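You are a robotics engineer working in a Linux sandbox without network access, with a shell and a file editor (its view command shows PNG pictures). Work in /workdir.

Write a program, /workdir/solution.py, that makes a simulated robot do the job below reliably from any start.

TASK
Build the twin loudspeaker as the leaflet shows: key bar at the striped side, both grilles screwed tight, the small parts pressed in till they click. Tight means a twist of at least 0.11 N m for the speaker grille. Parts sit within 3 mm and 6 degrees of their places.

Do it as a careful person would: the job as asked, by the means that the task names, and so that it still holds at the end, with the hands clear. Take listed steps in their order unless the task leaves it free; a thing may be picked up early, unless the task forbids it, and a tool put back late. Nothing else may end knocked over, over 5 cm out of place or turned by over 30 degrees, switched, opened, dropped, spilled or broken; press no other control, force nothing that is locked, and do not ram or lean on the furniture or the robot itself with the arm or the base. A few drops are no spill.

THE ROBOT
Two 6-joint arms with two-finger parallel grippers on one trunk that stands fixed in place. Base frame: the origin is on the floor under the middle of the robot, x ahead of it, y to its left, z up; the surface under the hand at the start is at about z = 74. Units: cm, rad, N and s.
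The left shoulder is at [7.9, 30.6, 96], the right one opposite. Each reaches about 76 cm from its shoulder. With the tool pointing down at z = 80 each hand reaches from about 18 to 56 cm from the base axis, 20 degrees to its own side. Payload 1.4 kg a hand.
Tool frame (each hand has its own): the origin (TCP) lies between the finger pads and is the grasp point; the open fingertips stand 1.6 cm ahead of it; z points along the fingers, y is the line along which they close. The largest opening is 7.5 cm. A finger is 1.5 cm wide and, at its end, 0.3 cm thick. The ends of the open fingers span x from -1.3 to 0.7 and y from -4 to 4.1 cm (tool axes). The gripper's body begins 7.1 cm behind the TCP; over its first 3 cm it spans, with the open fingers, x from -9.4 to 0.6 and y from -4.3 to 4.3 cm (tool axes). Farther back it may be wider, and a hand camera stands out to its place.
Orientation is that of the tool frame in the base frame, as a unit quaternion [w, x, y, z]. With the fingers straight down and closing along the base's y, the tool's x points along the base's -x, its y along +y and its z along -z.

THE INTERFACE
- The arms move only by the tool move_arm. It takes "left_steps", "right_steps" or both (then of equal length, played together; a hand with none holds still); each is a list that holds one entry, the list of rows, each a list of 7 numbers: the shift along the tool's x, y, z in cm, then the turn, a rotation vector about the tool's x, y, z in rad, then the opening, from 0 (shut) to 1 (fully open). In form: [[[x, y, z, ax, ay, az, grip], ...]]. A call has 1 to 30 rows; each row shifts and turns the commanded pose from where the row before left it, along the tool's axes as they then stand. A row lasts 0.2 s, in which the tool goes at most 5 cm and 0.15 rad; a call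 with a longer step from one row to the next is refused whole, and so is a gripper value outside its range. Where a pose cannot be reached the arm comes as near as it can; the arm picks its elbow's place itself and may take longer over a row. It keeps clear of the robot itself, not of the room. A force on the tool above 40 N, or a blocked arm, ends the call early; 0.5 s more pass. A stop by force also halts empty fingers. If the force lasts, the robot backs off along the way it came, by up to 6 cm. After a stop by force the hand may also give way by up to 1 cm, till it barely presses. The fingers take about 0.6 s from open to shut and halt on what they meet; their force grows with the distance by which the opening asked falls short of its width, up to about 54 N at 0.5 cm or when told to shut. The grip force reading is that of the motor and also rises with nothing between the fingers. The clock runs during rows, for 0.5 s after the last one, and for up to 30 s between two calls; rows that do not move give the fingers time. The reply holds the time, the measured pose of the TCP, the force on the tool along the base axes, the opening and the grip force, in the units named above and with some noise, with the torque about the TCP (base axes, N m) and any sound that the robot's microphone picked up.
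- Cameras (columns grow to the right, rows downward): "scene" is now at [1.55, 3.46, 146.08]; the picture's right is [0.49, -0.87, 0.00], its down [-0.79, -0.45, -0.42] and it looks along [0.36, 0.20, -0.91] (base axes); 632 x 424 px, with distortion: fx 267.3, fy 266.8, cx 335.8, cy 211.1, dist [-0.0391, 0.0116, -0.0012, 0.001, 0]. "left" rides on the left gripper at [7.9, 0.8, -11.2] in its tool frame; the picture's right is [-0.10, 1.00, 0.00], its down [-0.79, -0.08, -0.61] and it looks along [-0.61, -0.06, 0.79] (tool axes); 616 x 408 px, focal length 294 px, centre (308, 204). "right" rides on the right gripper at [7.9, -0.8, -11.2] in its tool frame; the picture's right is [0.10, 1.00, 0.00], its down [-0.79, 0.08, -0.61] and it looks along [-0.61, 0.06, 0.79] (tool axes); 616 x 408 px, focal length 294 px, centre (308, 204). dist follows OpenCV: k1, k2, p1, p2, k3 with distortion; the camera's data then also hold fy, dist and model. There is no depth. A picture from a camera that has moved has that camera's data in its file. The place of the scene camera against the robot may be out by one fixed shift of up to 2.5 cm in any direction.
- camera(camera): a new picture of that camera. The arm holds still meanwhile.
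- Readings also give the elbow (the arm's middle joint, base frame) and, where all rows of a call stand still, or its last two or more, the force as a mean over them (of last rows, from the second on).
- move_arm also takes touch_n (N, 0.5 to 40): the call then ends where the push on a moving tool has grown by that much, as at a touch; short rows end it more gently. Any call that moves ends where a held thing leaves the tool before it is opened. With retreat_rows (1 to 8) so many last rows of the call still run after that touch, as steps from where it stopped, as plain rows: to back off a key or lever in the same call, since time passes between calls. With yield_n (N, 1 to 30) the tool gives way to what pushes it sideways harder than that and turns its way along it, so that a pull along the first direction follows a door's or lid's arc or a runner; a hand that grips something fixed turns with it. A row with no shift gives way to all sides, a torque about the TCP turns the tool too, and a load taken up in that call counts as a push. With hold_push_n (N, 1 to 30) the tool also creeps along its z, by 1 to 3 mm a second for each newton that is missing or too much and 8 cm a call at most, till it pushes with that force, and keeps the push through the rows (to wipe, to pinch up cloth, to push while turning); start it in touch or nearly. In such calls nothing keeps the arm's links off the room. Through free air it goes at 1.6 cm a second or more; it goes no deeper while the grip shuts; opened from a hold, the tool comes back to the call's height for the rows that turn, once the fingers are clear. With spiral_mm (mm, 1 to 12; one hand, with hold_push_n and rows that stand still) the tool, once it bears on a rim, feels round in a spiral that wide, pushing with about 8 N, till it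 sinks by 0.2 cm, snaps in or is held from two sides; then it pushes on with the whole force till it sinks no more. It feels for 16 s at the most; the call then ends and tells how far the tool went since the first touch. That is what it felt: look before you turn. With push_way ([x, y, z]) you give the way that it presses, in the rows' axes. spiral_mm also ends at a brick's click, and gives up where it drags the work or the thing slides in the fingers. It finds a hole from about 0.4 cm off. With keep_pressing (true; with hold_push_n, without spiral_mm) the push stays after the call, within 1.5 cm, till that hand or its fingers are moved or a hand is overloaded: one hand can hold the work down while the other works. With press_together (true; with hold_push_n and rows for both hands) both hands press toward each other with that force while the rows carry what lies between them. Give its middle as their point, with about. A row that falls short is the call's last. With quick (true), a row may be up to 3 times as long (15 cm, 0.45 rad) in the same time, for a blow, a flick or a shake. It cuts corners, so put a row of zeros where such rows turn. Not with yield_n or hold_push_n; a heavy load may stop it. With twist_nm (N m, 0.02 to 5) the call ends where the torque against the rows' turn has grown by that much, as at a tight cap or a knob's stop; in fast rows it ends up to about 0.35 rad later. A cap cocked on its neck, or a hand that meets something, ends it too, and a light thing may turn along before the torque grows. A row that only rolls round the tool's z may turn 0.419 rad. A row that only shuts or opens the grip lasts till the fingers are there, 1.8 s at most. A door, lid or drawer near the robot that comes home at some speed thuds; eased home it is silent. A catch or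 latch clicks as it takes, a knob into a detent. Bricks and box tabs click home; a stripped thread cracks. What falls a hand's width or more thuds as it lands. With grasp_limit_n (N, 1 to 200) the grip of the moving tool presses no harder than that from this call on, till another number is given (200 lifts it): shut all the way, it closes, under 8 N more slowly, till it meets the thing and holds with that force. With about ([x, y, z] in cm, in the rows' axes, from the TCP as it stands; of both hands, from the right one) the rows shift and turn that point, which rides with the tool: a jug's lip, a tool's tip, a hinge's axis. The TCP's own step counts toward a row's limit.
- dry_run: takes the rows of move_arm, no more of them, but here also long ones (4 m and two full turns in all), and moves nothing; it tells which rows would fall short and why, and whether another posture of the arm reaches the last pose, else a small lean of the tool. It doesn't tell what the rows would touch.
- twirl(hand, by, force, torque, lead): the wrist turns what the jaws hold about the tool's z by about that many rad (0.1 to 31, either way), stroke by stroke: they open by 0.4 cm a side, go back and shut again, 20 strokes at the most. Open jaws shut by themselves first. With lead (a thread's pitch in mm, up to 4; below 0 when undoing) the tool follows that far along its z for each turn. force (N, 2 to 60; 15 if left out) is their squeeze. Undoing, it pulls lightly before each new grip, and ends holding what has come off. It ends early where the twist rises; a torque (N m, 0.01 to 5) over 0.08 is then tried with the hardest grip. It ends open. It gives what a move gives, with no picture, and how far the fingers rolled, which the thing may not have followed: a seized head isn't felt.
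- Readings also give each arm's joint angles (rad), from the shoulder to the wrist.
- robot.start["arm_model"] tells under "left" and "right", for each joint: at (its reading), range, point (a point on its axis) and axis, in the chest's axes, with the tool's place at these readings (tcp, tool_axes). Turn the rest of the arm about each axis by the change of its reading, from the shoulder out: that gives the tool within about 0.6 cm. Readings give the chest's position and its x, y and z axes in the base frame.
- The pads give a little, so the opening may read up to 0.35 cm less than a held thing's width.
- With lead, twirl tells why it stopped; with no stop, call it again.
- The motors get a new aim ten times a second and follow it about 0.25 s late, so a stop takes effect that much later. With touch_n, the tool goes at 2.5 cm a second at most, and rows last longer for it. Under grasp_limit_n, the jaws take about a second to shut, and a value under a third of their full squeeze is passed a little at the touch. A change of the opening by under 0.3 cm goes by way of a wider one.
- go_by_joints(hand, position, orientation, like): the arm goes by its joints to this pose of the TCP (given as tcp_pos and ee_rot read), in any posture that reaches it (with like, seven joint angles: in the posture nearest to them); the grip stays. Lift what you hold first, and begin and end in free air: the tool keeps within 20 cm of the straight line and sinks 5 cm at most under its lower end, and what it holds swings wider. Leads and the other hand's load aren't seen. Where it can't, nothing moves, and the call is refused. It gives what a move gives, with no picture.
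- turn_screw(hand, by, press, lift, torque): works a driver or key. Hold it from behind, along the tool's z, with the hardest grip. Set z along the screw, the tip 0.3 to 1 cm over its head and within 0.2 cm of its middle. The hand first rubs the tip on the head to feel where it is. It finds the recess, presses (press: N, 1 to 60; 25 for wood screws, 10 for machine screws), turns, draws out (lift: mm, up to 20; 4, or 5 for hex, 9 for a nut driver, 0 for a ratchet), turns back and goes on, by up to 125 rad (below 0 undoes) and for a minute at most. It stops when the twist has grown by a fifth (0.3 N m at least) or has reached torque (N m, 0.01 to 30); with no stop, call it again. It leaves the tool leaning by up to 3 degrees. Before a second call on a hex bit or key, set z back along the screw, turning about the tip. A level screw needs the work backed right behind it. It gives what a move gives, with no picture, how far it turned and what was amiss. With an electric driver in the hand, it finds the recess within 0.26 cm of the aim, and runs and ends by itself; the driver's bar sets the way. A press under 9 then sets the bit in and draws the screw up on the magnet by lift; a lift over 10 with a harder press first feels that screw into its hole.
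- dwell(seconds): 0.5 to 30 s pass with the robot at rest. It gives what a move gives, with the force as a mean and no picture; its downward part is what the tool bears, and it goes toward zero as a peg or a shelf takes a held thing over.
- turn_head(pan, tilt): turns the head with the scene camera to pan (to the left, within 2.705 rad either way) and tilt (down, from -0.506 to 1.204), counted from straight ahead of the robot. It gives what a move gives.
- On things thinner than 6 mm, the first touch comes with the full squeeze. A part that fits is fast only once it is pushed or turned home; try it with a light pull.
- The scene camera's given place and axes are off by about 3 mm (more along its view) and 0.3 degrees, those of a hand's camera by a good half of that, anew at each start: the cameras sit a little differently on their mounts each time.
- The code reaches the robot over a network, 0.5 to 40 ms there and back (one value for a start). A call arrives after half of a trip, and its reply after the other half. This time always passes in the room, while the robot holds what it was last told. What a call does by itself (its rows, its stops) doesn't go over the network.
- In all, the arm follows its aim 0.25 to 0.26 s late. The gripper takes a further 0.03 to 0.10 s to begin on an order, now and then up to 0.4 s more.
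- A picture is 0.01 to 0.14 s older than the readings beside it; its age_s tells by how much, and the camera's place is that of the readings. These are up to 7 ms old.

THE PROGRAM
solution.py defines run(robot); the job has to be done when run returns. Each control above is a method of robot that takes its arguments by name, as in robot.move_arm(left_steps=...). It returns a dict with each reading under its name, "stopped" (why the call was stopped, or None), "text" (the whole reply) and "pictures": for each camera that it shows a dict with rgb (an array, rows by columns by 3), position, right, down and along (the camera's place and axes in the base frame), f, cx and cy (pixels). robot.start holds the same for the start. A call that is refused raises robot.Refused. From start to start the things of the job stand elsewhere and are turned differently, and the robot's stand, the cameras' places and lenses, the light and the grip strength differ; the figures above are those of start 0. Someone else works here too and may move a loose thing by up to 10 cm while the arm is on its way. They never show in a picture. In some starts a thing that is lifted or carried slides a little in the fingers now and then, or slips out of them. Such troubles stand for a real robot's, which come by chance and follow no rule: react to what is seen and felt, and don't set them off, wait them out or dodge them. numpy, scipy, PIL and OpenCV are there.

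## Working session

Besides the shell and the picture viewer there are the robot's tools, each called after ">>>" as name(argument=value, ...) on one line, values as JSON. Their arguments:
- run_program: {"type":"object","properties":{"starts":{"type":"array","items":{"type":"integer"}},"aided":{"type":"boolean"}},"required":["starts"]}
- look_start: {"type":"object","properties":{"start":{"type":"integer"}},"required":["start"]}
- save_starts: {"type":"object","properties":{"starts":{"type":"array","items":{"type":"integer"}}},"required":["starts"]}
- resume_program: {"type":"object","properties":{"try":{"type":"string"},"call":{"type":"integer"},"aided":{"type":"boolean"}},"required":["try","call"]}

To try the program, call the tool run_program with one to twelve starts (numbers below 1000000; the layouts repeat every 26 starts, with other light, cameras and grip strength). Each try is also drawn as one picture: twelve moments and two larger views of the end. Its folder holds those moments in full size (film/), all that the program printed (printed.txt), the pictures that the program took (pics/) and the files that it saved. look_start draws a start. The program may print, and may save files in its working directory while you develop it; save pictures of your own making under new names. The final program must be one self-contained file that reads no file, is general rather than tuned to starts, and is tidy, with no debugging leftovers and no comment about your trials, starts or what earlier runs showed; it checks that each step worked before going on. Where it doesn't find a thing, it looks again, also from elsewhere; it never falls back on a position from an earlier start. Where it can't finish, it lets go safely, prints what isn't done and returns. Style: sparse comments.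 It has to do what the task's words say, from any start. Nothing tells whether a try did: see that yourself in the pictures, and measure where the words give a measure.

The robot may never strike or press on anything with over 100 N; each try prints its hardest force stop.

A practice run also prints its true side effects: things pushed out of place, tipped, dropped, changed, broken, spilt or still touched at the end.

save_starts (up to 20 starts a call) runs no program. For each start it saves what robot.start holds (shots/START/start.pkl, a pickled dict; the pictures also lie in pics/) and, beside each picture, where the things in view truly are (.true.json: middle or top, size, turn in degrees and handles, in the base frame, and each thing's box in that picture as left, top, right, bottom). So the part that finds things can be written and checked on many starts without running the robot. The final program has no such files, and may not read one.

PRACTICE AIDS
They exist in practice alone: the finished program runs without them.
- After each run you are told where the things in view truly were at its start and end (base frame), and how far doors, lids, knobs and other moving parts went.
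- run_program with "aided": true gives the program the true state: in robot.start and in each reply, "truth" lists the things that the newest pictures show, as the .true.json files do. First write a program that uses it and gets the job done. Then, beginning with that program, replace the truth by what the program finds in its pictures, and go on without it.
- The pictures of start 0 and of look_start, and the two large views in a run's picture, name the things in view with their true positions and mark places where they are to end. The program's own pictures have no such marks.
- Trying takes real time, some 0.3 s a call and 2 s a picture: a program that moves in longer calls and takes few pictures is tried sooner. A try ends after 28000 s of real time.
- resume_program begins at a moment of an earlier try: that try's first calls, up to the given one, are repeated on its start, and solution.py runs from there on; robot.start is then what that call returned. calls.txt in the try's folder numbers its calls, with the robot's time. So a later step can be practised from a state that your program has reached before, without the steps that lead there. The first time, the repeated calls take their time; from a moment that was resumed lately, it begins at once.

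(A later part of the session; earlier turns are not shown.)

```bash
cd /workdir && cat src/l_*.py
```

```text
# ---------------------------------------------------------------- picking, placing and pressing

STEP, TURN_OPENING, THREAD = 0.13, 6.8, 3 * PI


def say(*words, **options):
    pass


class Handler(Planner):
    def move_to(self, arm, pose, speed=0.5):
        path = arm.line(pose)
        if path is None or not arm.lead(path, speed=speed):
            raise Trouble("the %s arm can't go straight on" % arm.side)

    def recognise(self, view, thing):
        if not (self.confirm(view, thing) if thing.name in SMALL and thing.parent is None else self.observe(view, thing).good):
            raise Lost(thing)

    def see_hosts(self, view, host):
        """Observe the case and what is built into it, up to host."""
        fits = [self.observe(view, t) for t in lineage(host)]
        say("   hosts", fits, [round(f.surprise) for f in fits], end="")
        if max(f.count for f in fits) > 25 and not any(f.good for f in fits) \
                and not any(self.follow(view, t) for t in lineage(host) if t.name in LARGE):
            raise Lost(lineage(host)[0])

    def grasp(self, thing, grip, force):
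        arm, up = grip.arm, way_out(thing.pose.R @ grip.tool.R)
        arm.grip = grip.opening / OPEN
        self.travel(arm, (thing.pose @ grip.tool).shifted(3 * up), True)
        view = arm.view()
        if thing.parent is None:
            self.see_large(view)
        else:
            self.see_hosts(view, thing.parent)
        self.recognise(view, thing)
        point, slack = grip.tool.inv(grip.point), (grip.opening - grip.width) / 2
        if slack < 0.55:
            high = (thing.pose @ grip.tool).shifted(1.2 * up)
            self.move_to(arm, high)
            arm.settle(high, [0.4 * slack, 0.4 * slack, 0.3], point=point, turn=0.02)
            arm.glide(thing.pose(grip.point) + 0.25 * up - arm.tool(point), point)
        else:
            self.move_to(arm, (thing.pose @ grip.tool).shifted(0.35 * up))
        within = 0.07 if thing.kind.size < 4 else 0.12
        for again in range(3):
            arm.settle(thing.pose @ grip.tool, within, point=point, turn=0.02)
            if again < 2:
                self.observe(arm.view(), thing)
                if np.abs(arm.tool(point) - thing.pose(grip.point)).max() < 1.3 * within:
                    break
        miss = arm.tool(point) - thing.pose(grip.point)
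        say("  grip miss", arm.tool.R.T @ miss * 10, end="")
        if norm(miss) > 0.45:
            raise Lost(thing)
        arm.set_grip(0, 6, grasp_limit_n=force)
        say("  width", arm.width, "of", grip.width, arm.reply[arm.side + "_gripper_force"], self.robot.n)
        if not -0.4 < arm.width - grip.width < 0.3 or arm.width < 0.1:
            arm.set_grip(grip.opening, 3)
            raise Lost(thing)

    def square_up(self, thing, grip):
        """The pads centre the thing and square it."""
        self.belief.loosen(thing.at, [0.04, 0.15, 0.03, 0.03, 0.015, 0.03 * bool(thing.kind.period)])
        local, way = thing.local, grip.tool.R[:, 1]
        rows = [np.r_[0, 1, 0, np.cross(local.R @ grip.point, [0, 1, 0])]]
        miss = [-local(grip.point)[1]]
        for axis in [UP] + [np.cross(UP, way)] * bool(thing.kind.period):
            rows.append(np.r_[0, 0, 0, np.cross(local.R @ axis, [0, 1, 0])])
            miss.append(-(local.R @ axis)[1])
        self.belief.know(self.belief.rows((thing.at, np.array(rows))), np.array(miss), [0.02, 0.015, 0.01][:len(rows)])

    def pick(self, thing, grip):
        arm = grip.arm
        self.failed_grips.append((arm, thing.pose @ grip.tool))
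        self.grasp(thing, grip, 50 if thing.kind.mass > 0.1 else 25)
        self.failed_grips.pop()
        thing.attach(arm)
        thing.shape, arm.held, arm.hold, arm.load = thing.kind.shape, thing, grip, thing.kind.mass
        self.square_up(thing, grip)
        arm.glide(1.2 * UP, thing.local.p)
        self.belief.loosen(thing.at, [0.03, 0.005, 0.03, 0.005, 0.03, 0.005])

    def let_go(self, arm, opening, host=None, push=0.0):
        """Ease off to a light push, open, and draw up."""
        if arm.held:
            arm.unload(host)
        arm.bear(push, [0, 0, TIP])
        arm.set_grip(opening, 3)
        arm.glide(1.2 * way_out(arm.tool.R), [0, 0, TIP])
        self.rise(arm, 1.5)

    def look_held(self, arm, host=None):
        """Look at the held thing, which may have slid between the pads, and at where it goes. Tells whether all is well."""
        view, thing = arm.view(), arm.held
        if host is None:
            self.see_large(view)
        else:
            self.see_hosts(view, host)
        others = self.covers(view, thing.centre, thing.kind.radius, thing)
        fit, kept = thing.sight(view, others, 0.35), self.belief.P.copy()
        if not fit.good or fit.match < 0.75 or fit.surprise > 15:
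            for across, swing in ((0.06, 0.12), (0.4, 0.25))[:1 if fit.good else 2]:
                self.belief.loosen(thing.at, [across, 0.01, across, 0.01, swing, 0.01])
                self.belief.loosen_along(thing.at, 0.4 * arm.tool.R[2] * [1, 0, 1])
                slid = thing.sight(view, others)
                if slid.good and slid.match > max(fit.match + 0.15, 0.55 if fit.good else 0.48):
                    say("   SLID", fit, end="")
                    fit = slid
                    break
            else:
                self.belief.P = kept
        if fit.good:
            thing.accept(view, fit)
        shown, whole = (view.outline(thing.shape, thing.pose, behind)[3].sum() for behind in (others, ()))
        say("   held", fit, "%.0f" % fit.surprise, thing.local.p, np.degrees(rotv(thing.pose.R)), "" if fit.good else "shown %.0f/%.0f" % (shown, whole), self.robot.n)
        return fit.good or shown < 0.65 * whole

    def carry(self, arm, goal, height, host=None):
        """Bring the held thing to a height over its goal, and look."""
        obstacles = self.obstacles()
        pts, room = self.carried_points(arm)
        tool = goal @ arm.held.local.inv
        while height < 8 and self.clearance(tool.shifted(height * UP)(pts), room, obstacles) < 0.9:
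            height += 0.5
        q = arm.joints(tool, 0.0)
        if q is None:
            raise Trouble("out of reach")
        self.travel(arm, self.raised(arm, q, height), True)
        self.look_held(arm, host)

    def set_down(self, arm, place):
        grip, thing = arm.hold, arm.held
        self.carry(arm, place.pose, 2.0)
        foot, level = thing.local(thing.kind.centre * [1, 1, 0]), place.pose @ thing.local.inv
        pts, room = arm.points(grip.width)
        for share in np.linspace(0, 1, 5):
            R = rotm(share * (place.pose @ grip.tool).minus(level)[3:]) @ level.R
            tool = Pose(level(foot) - R @ foot, R)
            tool.p[2] += TABLE - tool(thing.local(thing.kind.hull))[:, 2].min() if share else 0
            spare = (tool(pts)[:, 2] - room).min() - TABLE
            if spare > -0.12:
                break
        tool.p[2] += max(-spare - 0.1, 0)
        self.move_to(arm, tool.shifted(0.5 * UP))
        arm.settle(tool.shifted(0.3 * UP), [0.4, 0.4, 0.15], point=foot, turn=0.012)
        arm.glide((tool(foot)[2] - arm.tool(foot)[2] - 0.3) * UP, foot)
        say('  set down', (arm.tool(foot) - tool(foot)) * 10, np.degrees(rotv(thing.pose.R @ place.pose.R.T)))
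        self.let_go(arm, place.opening)
        turn = wrap(heading(thing.pose.R @ grip.tool.R) - heading(place.pose.R @ grip.tool.R))
        thing.put(thing.kind.resting(*thing.centre[:2], rz(turn) @ place.pose.R), 0.3)
        self.recognise(arm.view(), thing)

    def rake(self, thing):
        """Draw a part that is too far off for a grip nearer, and see where it has got to."""
        plan = self.raking(thing)
        for _ in range(3):
            arm, hover = plan[:2]
            arm.grip = 0.0
            self.travel(arm, hover.shifted(3.5 * UP), True)
            self.observe(arm.view(), thing, 0.35)
            plan = self.raking(thing)
            if plan is None:
                break
            if plan[0] is arm and norm(plan[1].minus(hover)[3:]) < 0.3:
                self.draw(thing, *plan)
                break
        arm.set_grip(OPEN)
        thing.sure = False
        self.inspect(19)

    def draw(self, thing, arm, tool, tip, behind):
        back, obstacles, way = -rz(bearing(arm, thing.centre)[0])[:, 0], self.obstacles(thing), 2.5
        while way < 6 and min(self.hand_gap(arm, tool.shifted((way + 1) * back - 0.5 * UP), 0, obstacles, False),
                              self.room_at([(thing.centre + (way + 1) * back)[:2]], thing)[0] - thing.kind.radius) > 0.3:
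            way += 1
        over = tool.shifted((thing.pose(thing.kind.hull)[:, 2].max() + 0.5 - tool(tip)[2]) * UP)
        self.move_to(arm, over.shifted(0.3 * UP))
        arm.settle(over, 0.2, point=tip, turn=0.04)
        arm.glide(tool(tip) - arm.tool(tip) - 0.2 * UP, tip)
        say("rake", thing, behind, "pitch %.0f" % np.degrees(np.arccos(-tool.R[2, 2])), tip, "depth %.1f" % ((thing.centre - tool(tip)) @ back), way, arm.tool(tip) - tool(tip), arm.force, self.robot.n)
        push = 2.5 if behind else 3.5
        arm.bear(push, tip)
        arm.lead(arm.line(tool.shifted(way * back)) or [arm.q], push, speed=0.15)
        say("  drawn", arm.tool(tip) - tool(tip), arm.force, self.robot.n)
        arm.bear(0, tip)
        self.rise(arm, 4)
        thing.put(thing.pose.shifted((way - 1.5 if behind else 0.4 * way) * back), 1.0)

    def look_past(self, arm, over, host):
        """A large part hides where it goes, so hold it aside, to the left and right, and look."""
        pts, room = self.carried_points(arm)
        for side in (2.5, -2.5):
            for back in (3.5, 2.0, 0.0):
                pose = over.shifted(side * over.R[:, 1] + back * unit(over.R[:, 0] * [1, 1, 0]))
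                if arm.line(pose) and self.clearance(pose(pts), room, self.obstacles()) > 0.6:
                    self.move_to(arm, pose)
                    self.look_held(arm, host)
                    break

    def lay_in(self, arm, host, local):
        """Lead a plate corner first into its seat, up against both walls, and lay it down."""
        def spot(height, inset):
            return host.pose(local(corner + [-side * inset, inset, height]))

        def tool(pose, height, inset):
            return (host.pose @ pose @ thing.local.inv).shifted(spot(height, inset) - spot(0, 0))

        thing = arm.held
        for side in (1, -1, 1, -1):
            corner = np.array([10.94 * side, -5.44, 0])
            tipped = local @ Pose(corner, rotm([0.046, 0.023 * side, 0])) @ Pose(-corner)
            for again in range(2):
                point, q = thing.local(corner), arm.joints(tool(tipped, 0.33, -0.11), 0.0)
                if q is None:
                    raise Trouble("out of reach")
                q[SMOOTH] += np.linalg.solve(arm.leverage(q, point)[:3, SMOOTH], spot(1.0, 0.25) - spot(0.33, -0.11))
                if not again:
                    self.move_to(arm, arm.model(q)[0], 0.25)
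                arm.settle(arm.model(q)[0], [0.1, 0.1, 0.15], point=point, turn=np.array([0.01, 0.01, 0.007]))
                if not again and not self.look_held(arm, host):
                    raise Trouble("the %s has shifted in the fingers" % thing.name)
            for height, inset in ((0.33, 0.25), (0.33, -0.28), (-0.05, -0.28)):
                arm.glide(spot(height, inset) - thing.pose(corner), point)
                say("  corner", (local.inv(host.pose.inv(thing.pose(corner))) - corner) * [-10 * side, 10, 10], np.degrees((host.pose.inv @ thing.pose).minus(local)[3:]), self.robot.n)
            self.move_to(arm, tool(local, -0.1, -0.15), 0.15)
            arm.bear(2, thing.local.p)
            off = (host.pose.inv @ thing.pose).minus(local)
            say("  laid", off[:3] * 10, np.degrees(off[3:]), arm.force, self.robot.n)
            if off[2] + 10.94 * abs(off[4]) + 5.44 * abs(off[3]) < 0.38:
                return
            self.move_to(arm, tool(local, 1.4, 0), 0.25)
            host.stir(0.1, 0.008)
            self.look_held(arm, host)
        raise Trouble("the %s doesn't go in" % thing.name)

    def enter(self, arm, place, seat, local):
        """Lead the held thing into its seat as far as the fingers let it."""
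        thing, host, clicks = arm.held, seat.host, arm.clicks

        def goal(height):
            return (host.pose @ local @ thing.local.inv).shifted(height * UP)

        def miss():
            return thing.pose.minus(host.pose @ local)

        def gone_in(force):
            """The readings run ahead of the hand by 0.3 mm for each newton that it presses."""
            return arm.clicks > clicks or miss()[2] < seat.depth - min(0.35, 0.5 * (seat.depth - max(low, 0.15 * bool(seat.press)))) - 0.03 * force

        self.carry(arm, host.pose @ local, seat.depth + 1.5, host)
        if norm(thing.local.inv.minus(arm.hold.tool) * [1, 1, 1, 4, 4, 4]) > 0.6:
            arm.hold.tool = thing.local.inv
            anew = self.place(arm.hold, host.pose @ local, self.obstacles(thing), seat.short + 0.1)
            if anew is None or pitch_of(goal(0).R) > seat.lean + 0.4:
                raise Trouble("the %s has shifted in the fingers" % thing.name)
            place.short, place.opening = anew.short, anew.opening
        if thing.name in LARGE:
            self.look_past(arm, goal(seat.depth + 0.9), host)
            return self.lay_in(arm, host, local)
        low = max(seat.depth - 0.75, place.short - 0.15)
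        fine, lean = np.clip(0.7 * seat.play, 0.05, 0.1), 0.022 if thing.kind.size < 4.5 else 0.012
        turn = np.array([lean, lean, np.clip(0.5 * seat.play / thing.kind.radius, 0.005, 0.02) if thing.kind.period else 0.1])
        self.move_to(arm, goal(seat.depth + 0.6))
        away = unit((place.pose.p - arm.tool(arm.mount.p)) * [1, 1, 0])
        for aside in np.outer([0, 0, -0.12, 0.12, -0.24, 0.24], away):
            for again in range(3):
                arm.settle(goal(seat.depth + 0.25).shifted(aside), [fine, fine, 0.11], point=thing.local.p, turn=turn)
                if again < 2:
                    seen = self.look_held(arm, host)
                    if again and not seen:
                        raise Trouble("the %s has shifted in the fingers" % thing.name)
                    if seen and np.abs(miss()[:2] - aside[:2]).max() < 1.2 * fine and (np.abs(miss()[3:]) < 1.3 * turn).all():
                        break
            say("  aligned", miss()[:3] * 10, np.degrees(miss()[3:]), self.robot.n)
            arm.glide(low * UP + aside - miss()[:3], thing.local.p)
            say("  lowered", miss()[:3] * 10, np.degrees(miss()[3:]), "to", low * 10, self.robot.n)
            for force in (0, 4, 7) if seat.press else (0, 3.5):
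                if force:
                    arm.bear(force, thing.local.p)
                    say("  urged", force, miss()[:3] * 10, self.robot.n)
                inside = place.short > seat.depth - 0.3 or gone_in(force)
                if inside:
                    break
            else:
                arm.bear(0.5, thing.local.p)
                self.belief.loosen(thing.at, [0.03, 0.005, 0.03, 0.005, 0.005, 0.005])
                lineage(host)[0].stir(0.04, 0.003)
                self.look_held(arm, host)
                inside = gone_in(2)
            if inside:
                if miss()[2] > place.short + 0.9:
                    self.move_to(arm, goal(place.short + 0.3).shifted(miss()[:3] * [0.5, 0.5, 0]), 0.15)
                if low > place.short and miss()[2] > place.short + 0.1 * bool(force):
                    arm.glide((place.short - 0.2 - miss()[2]) * UP, thing.local.p)
                    say("  down", miss()[:3] * 10, np.degrees(miss()[3:]), self.robot.n)
                return
            if seat.play < 0.1 and 0 < miss()[2] - seat.depth < 0.4:
                self.belief.loosen_along(thing.at, 0.15 * unit(thing.local.p - arm.mount.p))
                self.belief.know((thing.errors() - carried(host.pose.p, thing.pose.p) @ host.errors())[2:3],
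                                 [seat.depth - miss()[2]], [0.05])
            say("  blocked", miss()[:3] * 10, np.degrees(miss()[3:]), self.robot.n)
            arm.glide((seat.depth + 0.35 - miss()[2]) * UP, thing.local.p)
        raise Trouble("the %s doesn't go in" % thing.name)

    def insert(self, arm, place, seat):
        """Leave the held thing in its seat: a grille with a first turn, a part that clicks in pushed as far as the fingers go."""
        thing, clicks = arm.held, arm.clicks
        thing.home = seat.host.pose.inv @ place.pose
        self.enter(arm, place, seat, thing.home)
        for force in (3,) if not seat.press or place.short > 0.05 else (6, 12, 18):
            if arm.clicks == clicks:
                arm.bear(force, thing.local.p)
                say("  bore", force, thing.pose.minus(seat.host.pose @ thing.home)[:3] * 10, arm.force, self.robot.n)
        if seat.thread:
            thing.turned = self.stroke(arm, thing, 1, most=9)[0]
        elif arm.clicks > clicks:
            self.let_go(arm, place.opening, seat.host, 3.0)
        else:
            if seat.press and thing.pose.minus(seat.pose)[2] < 0.25:
                arm.bear(0, thing.local.p)
                arm.glide(0.15 * UP, thing.local.p)
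            self.let_go(arm, place.opening, seat.host)
        thing.clicked = arm.clicks > clicks
        thing.shape = SEATED.get(thing.name, thing.shape)

    def make_fast(self, arm, thing, seat):
        """Screw or press home a part that lies in its seat, and check it."""
        if seat.thread:
            arm = self.screw(thing, seat)
        for again in range(3 * bool(seat.press)):
            if not thing.clicked:
                self.check_seated(arm, thing, seat, 0.6 * seat.depth)
            elif again:
                break
            arm = self.press(thing, seat)
        if seat.press and not thing.clicked:
            raise Trouble("the %s doesn't click" % thing.name)
        self.check_seated(arm, thing, seat)

    def locate(self, thing):
        """Pin down a part on the case by looking from several sides."""
        eyes, good = [], 0
        self.belief.reset(thing.at, [0.4, 0.4, 0.5, 0.15, 0.15, 0.15 * bool(thing.kind.period) + 0.01])
        while good < 3:
            view = len(eyes) < 5 and self.look_at(thing.centre, 16 + thing.kind.size / 2, eyes, thing)
            if not view:
                raise Lost(thing)
            eyes.append(view.cam.p)
            self.see_hosts(view, thing.parent)
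            if not good:
                others, matches, starts = self.covers(view, thing.centre, thing.kind.radius, thing), [], (thing.local, thing.home)
                for thing.local in starts:
                    matches.append(thing.sight(view, others).match)
                thing.local = starts[np.argmax(matches)]
            fit = self.observe(view, thing, 0.5)
            good += fit.good
            say("  locate", fit, thing.local.p, np.degrees(rotv(thing.local.R)), self.robot.n)

    @staticmethod
    def in_line(thing, proud, local=None):
        local = local or thing.local
        off = local.minus(thing.home)
        angle = norm(off[3:]) if thing.kind.period else local.tilt
        return norm(off[:2]) < 0.25 and off[2] < 0.22 + proud and angle < 0.085 + 0.12 / thing.kind.size + 0.2 * proud

    def check_seated(self, arm, thing, seat, proud=0.0):
        """See that a part lies in its seat, or in line with it and so much higher at the most."""
        view, fits, local = arm.view() if arm else self.look_at(thing.centre, 20, thing=thing), [], thing.home
        if view is None:
            raise Lost(thing)
        swing = 1 / thing.kind.radius if thing.kind.period else 0.01
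        snug = [0.6 * seat.play, 0.6 * seat.play, 0.04 + 0.4 * proud, 0.008 + 0.03 * proud, 0.008 + 0.03 * proud, 0.6 * seat.play * swing]
        lineage(seat.host)[0].stir(0.08, 0.006)
        self.see_hosts(view, seat.host)
        thing.local = local.shifted((0.4 * proud - seat.thread) * UP)
        for sigma in ([0.3, 0.3, 0.4, 0.08, 0.08, 0.3 * swing], snug):
            self.belief.reset(thing.at, sigma)
            fits.append(thing.sight(view, self.covers(view, thing.centre, thing.kind.radius, thing), 0.4))
        say("  seated?", fits, [round(f.surprise) for f in fits], [((seat.host.pose.inv @ f.pose).minus(local) * [10, 10, 10, 57, 57, 57]).round(1) for f in fits], self.robot.n)
        seen = seat.host.pose.inv @ fits[0].pose
        if thing.clicked or fits[1].good and fits[0].match - fits[1].match < (0.12 if self.in_line(thing, proud, seen) else 0.03):
            return thing.accept(view, fits[1]) if proud and fits[1].good else None
        if fits[0].good:
            thing.local = seen
        self.locate(thing)
        if not self.in_line(thing, proud):
            raise Trouble("the %s sits askew" % thing.name)

    def press(self, thing, seat):
        """Push a part home with the fingertips."""
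        height, span = seat.press
        spot, obstacles, options = thing.pose([0, 0, height]), self.obstacles(thing), []
        for arm in self.arms:
            for turn in (heading(arm.tool.R), *(bearing(arm, spot)[0] + np.array(TURNS))):
                for pitch in (0.08, 0.17, 0.32, 0.46, 0.6):
                    point = np.array([np.interp(pitch, [0.08, 0.25], [0.07, 0.45]), 0, 1.54])
                    R = stance(turn, pitch)
                    tool = Pose(spot - R @ point, R)
                    cost = self.strain(arm, tool) + 0.3 * norm(tool.minus(arm.tool)[3:]) + (arm not in self.unparked)
                    options.append((cost, arm, tool, point))
        for cost, arm, tool, point in sorted(options, key=lambda o: o[0]):
            if cost < np.inf and self.hand_gap(arm, tool.shifted(-0.2 * UP), span, obstacles) > 0.1:
                break
        else:
            raise Trouble("no way to press the " + thing.name)
        arm.grip, clicks = span / OPEN, arm.clicks - thing.clicked
        if norm(tool.minus(arm.tool) * [1, 1, 0.5, 5, 5, 5]) > 3:
            self.travel(arm, tool.shifted(2.5 * UP), True)
            view = arm.view()
            self.see_hosts(view, seat.host)
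            self.observe(view, thing)
        else:
            arm.set_grip(span, 3)
        tool = Pose(thing.pose([0, 0, height]) - tool.R @ point, tool.R)
        self.move_to(arm, tool.shifted(0.6 * UP))
        arm.settle(tool.shifted(0.4 * UP), [0.08, 0.08, 0.2], point=point, turn=0.03)
        arm.glide(tool(point) - arm.tool(point) - 0.35 * UP, point)
        for force in (2, 7, 13, 20, 27):
            if arm.clicks <= clicks or force <= (13 if thing.clicked else 7):
                low = seat.pose([0, 0, height])[2] - arm.tool(point)[2]
                if force == 7 and low < -0.2:
                    arm.glide((low - 0.3) * UP, point)
                arm.bear(force, point)
                say("  pressed", force, (arm.tool(point) - seat.pose([0, 0, height])) * 10, arm.force, self.robot.n)
        arm.bear(0, point)
        arm.grip = 3 / OPEN
        self.rise(arm, 2.5)
        thing.clicked = arm.clicks > clicks
        return arm

    def sweep(self, arm, tool, thing, way, obstacles):
        """Readings that turn the tool about a grille's axis, clockwise for way 1, as far as the hand is free."""
        axis, out = thing.pose.p, []
        for angle in np.arange(20) * STEP:
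            pose = Pose(axis, rz(-way * angle)) @ Pose(-axis) @ tool
            q = arm.joints(pose, 0.06)
            if q is None or out and self.hand_gap(arm, pose, TURN_OPENING, obstacles) < 0.12:
                break
            out.append(q)
        return out

    def turning_grip(self, thing, way):
        point, _, width, reach = thing.kind.grips[0]
        spot, obstacles, best = thing.pose(point), self.obstacles(thing), (np.inf, None)
        for arm in self.arms:
            for pitch in (0, 0.17, 0.32):
                for turn in np.arange(-2.0, 2.01, STEP):
                    R = stance(bearing(arm, spot)[0] + turn, pitch)
                    tool = Pose(spot - R @ [0.05 + 0.25 * np.sin(pitch), 0, reach], R)
                    cost = 0.4 * self.strain(arm, tool) + 3 * pitch + 0.3 * (arm not in self.unparked)
                    if cost - 20 * STEP < best[0] and self.hand_gap(arm, tool, TURN_OPENING, obstacles) > 0.17:
                        steps = len(self.sweep(arm, tool, thing, way, obstacles))
                        if steps > 3 and cost - steps * STEP < best[0]:
                            best = cost - steps * STEP, Grip(arm, thing.pose.inv @ tool, point, width, 0)
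        if best[1] is None:
            raise Trouble("no room to turn the grille")
        best[1].opening = TURN_OPENING
        return best[1]

    def stroke(self, arm, thing, way, fine=False, most=20):
        """Turn the gripped grille, and let go. Tells how far it went and whether it has come tight."""
        path, point = self.sweep(arm, arm.tool, thing, way, self.obstacles(thing))[:most], arm.tool.inv(thing.centre)
        aims = [arm.neutral(b) + np.clip((b - a) / np.radians(0.1), -1, 1) * arm.friction(b) + arm.spring(b, -3 * (1 + way) / 2 * UP, point)
                for a, b in zip(path, path[1:])]
        done, tight, twists = 0, False, thing.twists
        while done < len(aims) and not tight:
            leg = aims[done:done + (1 if fine else 3)]
            done += len(leg)
            if not arm.play(leg, speed=0.4):
                break
            twists.append(way * arm.twist)
            extra = np.array(twists[-3:]) - np.median(twists[:-3] or twists)
            tight = way > 0 and len(twists) > 5 and (extra.min() > 0.1 and extra.mean() > 0.15 or extra[1:].min() > 0.26)
        say("  stroke %.0f" % np.degrees(done * STEP), np.array(twists[-12:]), arm.width, self.robot.n)
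        self.let_go(arm, TURN_OPENING, self.named("baffle")[0])
        self.named("case")[0].stir(*((0.25, 0.03) if tight else (0.06, 0.005)))
        return done * STEP, tight

    def screw(self, thing, seat):
        """Turn a grille on its collar till its twist rises. The pads slip before the case turns. Tells the last hand at it."""
        stalls = 0
        while thing.turned < THREAD + 5 and stalls < 2:
            thing.local = thing.home.shifted(-seat.thread * min(thing.turned / THREAD, 1) * UP)
            self.belief.reset(thing.at, [0.06, 0.06, 0.06, 0.01, 0.01, 0.001])
            grip = self.turning_grip(thing, 1)
            self.grasp(thing, grip, 13 if thing.turned < THREAD + 1.2 and not stalls else 19)
            more, tight = self.stroke(grip.arm, thing, 1, fine=thing.turned > THREAD - 2.6)
            thing.turned += max(more, STEP)
            say("  turned %.0f" % np.degrees(thing.turned), tight)
            if tight and thing.turned > THREAD - 1.5:
                return grip.arm
            stalls += tight
        thing.turned = min(thing.turned, THREAD) + 1
        while thing.turned > 0:
            grip = self.turning_grip(thing, -1)
            self.grasp(thing, grip, 25)
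            thing.turned -= max(self.stroke(grip.arm, thing, -1)[0], STEP)
        thing.local, thing.turned, thing.twists = thing.home, 0.0, []
        raise Trouble("the grille's thread hasn't taken")
```

```bash
cd /workdir && cat src/m_*.py
```

```text
# ---------------------------------------------------------------- the job

FLOOR = 0.57


class Job(Handler):
    plan = ()

    def seats(self):
        """The leaflet's steps, one after the other."""
        case = self.named("case")[0]
        board, baffle = Seat("amplifier", case, (4.8, -1.4, 0.92), 0.76, 0.06), Seat("baffle", case, (0, 0, DECK), 0.6, 0.11)
        out = [Seat("pad", case, (x, 3.8, FLOOR), 0.76, 0.2) for x in (-5, 5)]
        out += [Seat("battery", case, (-4.8, -1.4, FLOOR), 0.8, 0.18), board,
                Seat("radio", board, (*SOCKET, 0.3), 0.53, 0.04, (1.38, 0)), baffle]
        out += [Seat("rivet", baffle, (*p, 0.55 - 1.355), 1.305, 0.06, (1.98, 0)) for p in POSTS]
        out += [Seat("driver", baffle, (*c, 0.5 - 2.31), 0.42, 0.11) for c in COLLARS]
        out += [Seat("grille", baffle, (*c, 0.92), 0.15, 0.1, thread=0.3) for c in COLLARS]
        out += [Seat("tube", baffle, (0, -0.5, 0.5 - 2.8), 2.8, 0.05, (3.4, 1.85)),
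                Seat("tweeter", baffle, (0, 3.3, 0.5 - 1.11), 1.11, 0.05, (1.73, 1.85))]
        return out + [Seat(name, baffle, (KEYS[name], -3.8, 1.4 - 0.82), 0.82, 0.06, (2.15 if name == "knob" else 1.55, 0))
                      for name in ("knob", "yellow", "white", "red")]

    def missing(self, names=KINDS):
        return [name for name in names if name != "leaflet" and len(self.named(name)) < KINDS[name].count]

    def sweep_table(self, names, least, region=True):
        """Look where the least has been seen so far, till nothing is missing or that is no longer worth it."""
        reach = np.min([norm(CELLS[:, :2] - shoulder(side)[:2]) for side in SIDES], 0)
        free, eyes = (self.inland(CELLS) > 1) & (reach < 79) & region, []
        for t in self.things:
            if t.name in LARGE:
                Q = t.pose.inv(CELLS)[:, :2]
                free &= ((Q < t.kind.hull.min(0)[:2] - 1) | (Q > t.kind.hull.max(0)[:2] + 1)).any(1)
        cells = CELLS[free]
        apart = norm(cells[:, None] - cells)
        while self.missing(names) and len(eyes) < 24:
            worth = self.unseen[free] * (2 + np.exp(-(apart / 9) ** 2) @ self.unseen[free]) ** 0.5
            if worth.max(initial=0) < least:
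                return
            point = cells[np.argmax(worth - (0.01 * norm(cells - eyes[-1]) if eyes else 0))]
            say("search", self.missing(names), point, "%.2f" % worth.max())
            view = self.look_at(point, 26, eyes)
            self.unseen[norm(CELLS - point) < 5] *= 0.4
            if view:
                eyes.append(view.cam.p)
                self.scan(view, 42)
                self.inspect()

    def doubt_surplus(self):
        for t in self.things:
            t.sure &= t.parent is not None or t.name in LARGE or len(self.named(t.name)) <= t.kind.count
        self.inspect(17)

    def search(self, names, spot=None, least=0.25):
        """Look in ever more places till none of these kinds is missing."""
        if spot is not None:
            self.unseen = np.maximum(self.unseen, 0.15 + np.exp(-(norm(CELLS - spot) / 11) ** 2))
            self.sweep_table(names, 1.0, norm(CELLS - spot) < 16)
        for pan in (0, 0.55, -0.55):
            if self.missing(names):
                self.survey(pan)
                self.inspect()
        self.doubt_surplus()
        self.sweep_table(names, least)

    def refind(self, thing):
        """Find a large thing again after it has moved."""
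        for pan in (0, 0.4, -0.4):
            for arm in self.arms:
                self.park(arm)
            self.robot.turn_head(pan=pan, tilt=1.0)
            thing.attach(None)
            thing.put(flat(*thing.pose.p[:2], thing.pose.yaw), 5.0, 0.3)
            if self.observe(self.head.view(), thing, 0.35).good:
                thing.stir(0.3, 0.02)
                view = self.look_at(thing.centre, 30, thing=thing)
                if view and self.observe(view, thing).good:
                    break
        thing.astray = False

    def put_away(self, arm):
        """Set down what the hand holds on a free spot."""
        thing, obstacles = arm.held, self.obstacles()
        arm.hold.tool = thing.local.inv
        for R in thing.kind.rests:
            for _, spot, yaw in self.spots(thing, [arm])[:30]:
                for turn in np.arange(6) * PI / 3 if yaw is None else (yaw,):
                    place = self.placing(arm.hold, thing.kind, thing.kind.resting(*spot, rz(turn) @ R), obstacles)
                    if place:
                        return self.set_down(arm, place)
        raise Trouble("no place to put the %s down" % thing.name)

    def recover(self, lost):
        """Get the hands free, and find out where a thing has got to."""
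        for arm in self.arms:
            if arm in self.unparked:
                self.rise(arm, 3)
            if arm.held:
                self.put_away(arm)
        if lost in self.things and lost.parent is not None:
            try:
                return self.locate(lost)
            except Lost as error:
                if error.args[0] is not lost:
                    raise
        if lost is not None and lost.name in LARGE:
            self.refind(lost)
        elif lost in self.things:
            self.forget(lost)
            self.search([lost.name], lost.centre)

    def attempt(self, step, *details):
        lost, failed = [], False
        for _ in range(12):
            try:
                while failed:
                    self.recover(lost[-1] if lost else None)
                    lost = lost[:-1]
                    failed = bool(lost)
                for thing in [t for t in self.things if t.astray and t.parent is None]:
                    self.refind(thing)
                return step(*details)
            except Lost as error:
                print("Looking for the %s again." % error.args[0].name)
                say(traceback.format_exc(-2), self.robot.n)
                lost, failed = lost + [error.args[0]] * (error.args[0] not in lost), True
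            except Trouble as error:
                if "nowhere" in str(error): raise
                print("Trying again: %s." % error)
                say(traceback.format_exc(-2), self.robot.n)
                failed = True
        raise Trouble("a step keeps failing")

    def shift(self, thing, grip, place):
        if grip is None:
            raise Trouble("no way to move the %s" % thing.name)
        say("shift", thing, grip.arm.side, "pitch %.0f" % np.degrees(pitch_of(thing.pose.R @ grip.tool.R)), place.pose.p, "tilt %.0f" % np.degrees(place.pose.tilt))
        self.pick(thing, grip)
        self.set_down(grip.arm, place)

    def bring_case(self):
        case = self.named("case")[0]
        here, inside = case.local, [seat for seat in self.plan if seat.on is case and self.named(seat.name)]
        for cost, pose, blocking in self.bench_spots(case)[:60]:
            case.local = pose
            handy = all(self.accessible(seat, self.obstacles(*self.named(seat.name), *blocking)) for seat in inside)
            case.local = here
            if not handy:
                continue
            if pose is here:
                return
            if self.choose(case, pose, obstacles=self.obstacles(case, *blocking))[1]:
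                say("case to", pose.p, np.degrees(pose.yaw), blocking, "cost %.1f" % cost)
                for thing in blocking:
                    self.shift(thing, *self.staging(thing, None, pose)[1:])
                return self.shift(case, *self.choose(case, pose)[1:])
        raise Trouble("no place for the case")

    def make_room(self, thing):
        """Draw a part that can't be gripped nearer, or have another look at it and its neighbours and move one away."""
        def neighbours():
            return sorted((t for t in self.things if t.name in SMALL and t.parent is None and norm(t.centre - spot) < 10),
                          key=lambda t: norm(t.centre - spot) - t.kind.radius)

        spot = thing.centre
        if min(bearing(arm, spot)[1] for arm in self.arms) > 60 and self.raking(thing):
            self.rake(thing)
            return self.search([thing.name], spot)
        count = len(neighbours())
        for t in neighbours():
            t.sure = False
        self.inspect(19)
        if len(neighbours()) == count:
            for t in neighbours():
                grip, place = self.staging(t)[1:]
                if grip:
                    return self.shift(t, grip, place)

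    def fetch(self, seat):
        """Pick up a part for a seat, by way of other spots if it is far off or lies badly. Tells the hand and the place."""
        moves = 0
        for _ in range(9):
            for again in range(2):
                if all(t.fitted for t in self.named(seat.name)):
                    self.unseen = np.maximum(self.unseen, 0.4 * again)
                    self.search([seat.name])
            loose = [t for t in self.named(seat.name) if not t.fitted]
            loose = [t for t in loose if t.parent is not None] or loose
            if not loose:
                raise Trouble("the %s is nowhere to be seen" % seat.name)
            cost, grip, place, thing = min([(*self.choose(t, seat.pose, seat.short, lean=seat.lean), t) for t in loose], key=lambda p: p[0])
            if cost > 3.5 + moves:
                detour = min([(*self.staging(t, seat), t) for t in loose], key=lambda p: p[0])
                if detour[0] + 1.5 < cost:
                    self.shift(detour[3], *detour[1:3])
                    moves += 1
                    continue
                if grip is None:
                    self.make_room(thing)
                    continue
            say("fit", thing, grip.arm.side, "pitch %.0f" % np.degrees(pitch_of(thing.pose.R @ grip.tool.R)), "cost %.1f short %.1f" % (cost, place.short))
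            local = seat.host.pose.inv @ place.pose
            self.pick(thing, grip)
            place.pose = seat.host.pose @ local
            return grip.arm, place
        raise Trouble("no way to fit the " + seat.name)

    def fit(self, seat):
        begun = [t for t in self.named(seat.name) if t.parent is seat.host and not t.fitted
                 and (t.turned > 0 if seat.thread else t.clicked or self.in_line(t, 0.6 * seat.depth * bool(seat.press)))]
        if begun:
            arm, thing = None, begun[0]
        else:
            arm, place = self.fetch(seat)
            thing = arm.held
            self.insert(arm, place, seat)
        self.make_fast(arm, thing, seat)
        thing.local = thing.home.shifted(-seat.thread * UP)
        self.belief.reset(thing.at, [0.6 * seat.play, 0.6 * seat.play, 0.03, 0.003, 0.003, 0.6 * seat.play / thing.kind.radius])
        thing.fitted, seat.thing = True, thing

    def get_bearings(self):
        """Find the large things and calibrate the arms on them. Tells whether they stood still meanwhile."""
        surveys = [self.survey(pan) for pan in (0, 0.4, -0.4) if self.missing(LARGE)]
        if not self.named("case") or not self.named("baffle"):
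            return False
        large = [t for t in self.things if t.name in ("case", "baffle", "rack")]
        x, y = np.mean([t.centre[:2] for t in large], 0)
        self.robot.turn_head(pan=float(np.arctan2(y, x)), tilt=1.0)
        before = self.head.view()
        where, good = self.taken(before, large, 2), all(self.calibrate(arm, 6) for arm in self.arms[::-1])
        for thing in large:
            eyes = []
            while good and thing.kind.period > PI and not thing.sure:
                view = len(eyes) < 5 and self.look_at(thing.centre, 25, eyes, thing)
                good = bool(view)
                if view:
                    eyes.append(view.cam.p)
                    self.see_large(view)
        for arm in self.arms:
            self.park(arm)
        self.head.place_camera(surveys[0])
        self.find_table(surveys[0])
        change = cv2.blur(self.head.view().soft - before.soft, (3, 3))[where]
        say("bearings", good, (np.abs(change - np.median(change, 0)).max(1) > 20).sum(), self.robot.n)
        return good and (np.abs(change - np.median(change, 0)).max(1) > 20).sum() < 40

    def get_ready(self):
        for arm in self.arms:
            arm.find_fingers(arm.view(self.robot.start["pictures"][arm.side]))
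        blank = self.belief.x.copy(), self.belief.P.copy()
        for _ in range(4):
            self.belief.restart(*blank)
            if self.get_bearings():
                break
        else:
            raise Trouble("the case and the baffle can't be made out")
        self.inspect()
        self.search(SMALL, least=1.9)
        self.plan, self.wary = self.seats(), True

    def build(self):
        self.get_ready()
        self.attempt(self.bring_case)
        for seat in self.plan:
            self.attempt(self.fit, seat)

    def finish(self):
        for arm in self.arms:
            try:
                if arm.held:
                    self.rise(arm, 3)
                    self.put_away(arm)
                self.park(arm)
            except (Trouble, Lost, self.robot.Refused) as error:
                print("The %s hand isn't clear: %s." % (arm.side, error))


def run(robot):
    job = Job(robot)
    try:
        job.build()
    except (Trouble, Lost, robot.Refused) as error:
        print("Stopped: %s." % error)
    job.finish()
    undone = [seat.name for seat in job.plan if seat.thing is None] if job.plan else ["all parts"]
    print("Not fitted: %s." % ", ".join(undone) if undone else "The loudspeaker is built.")
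```

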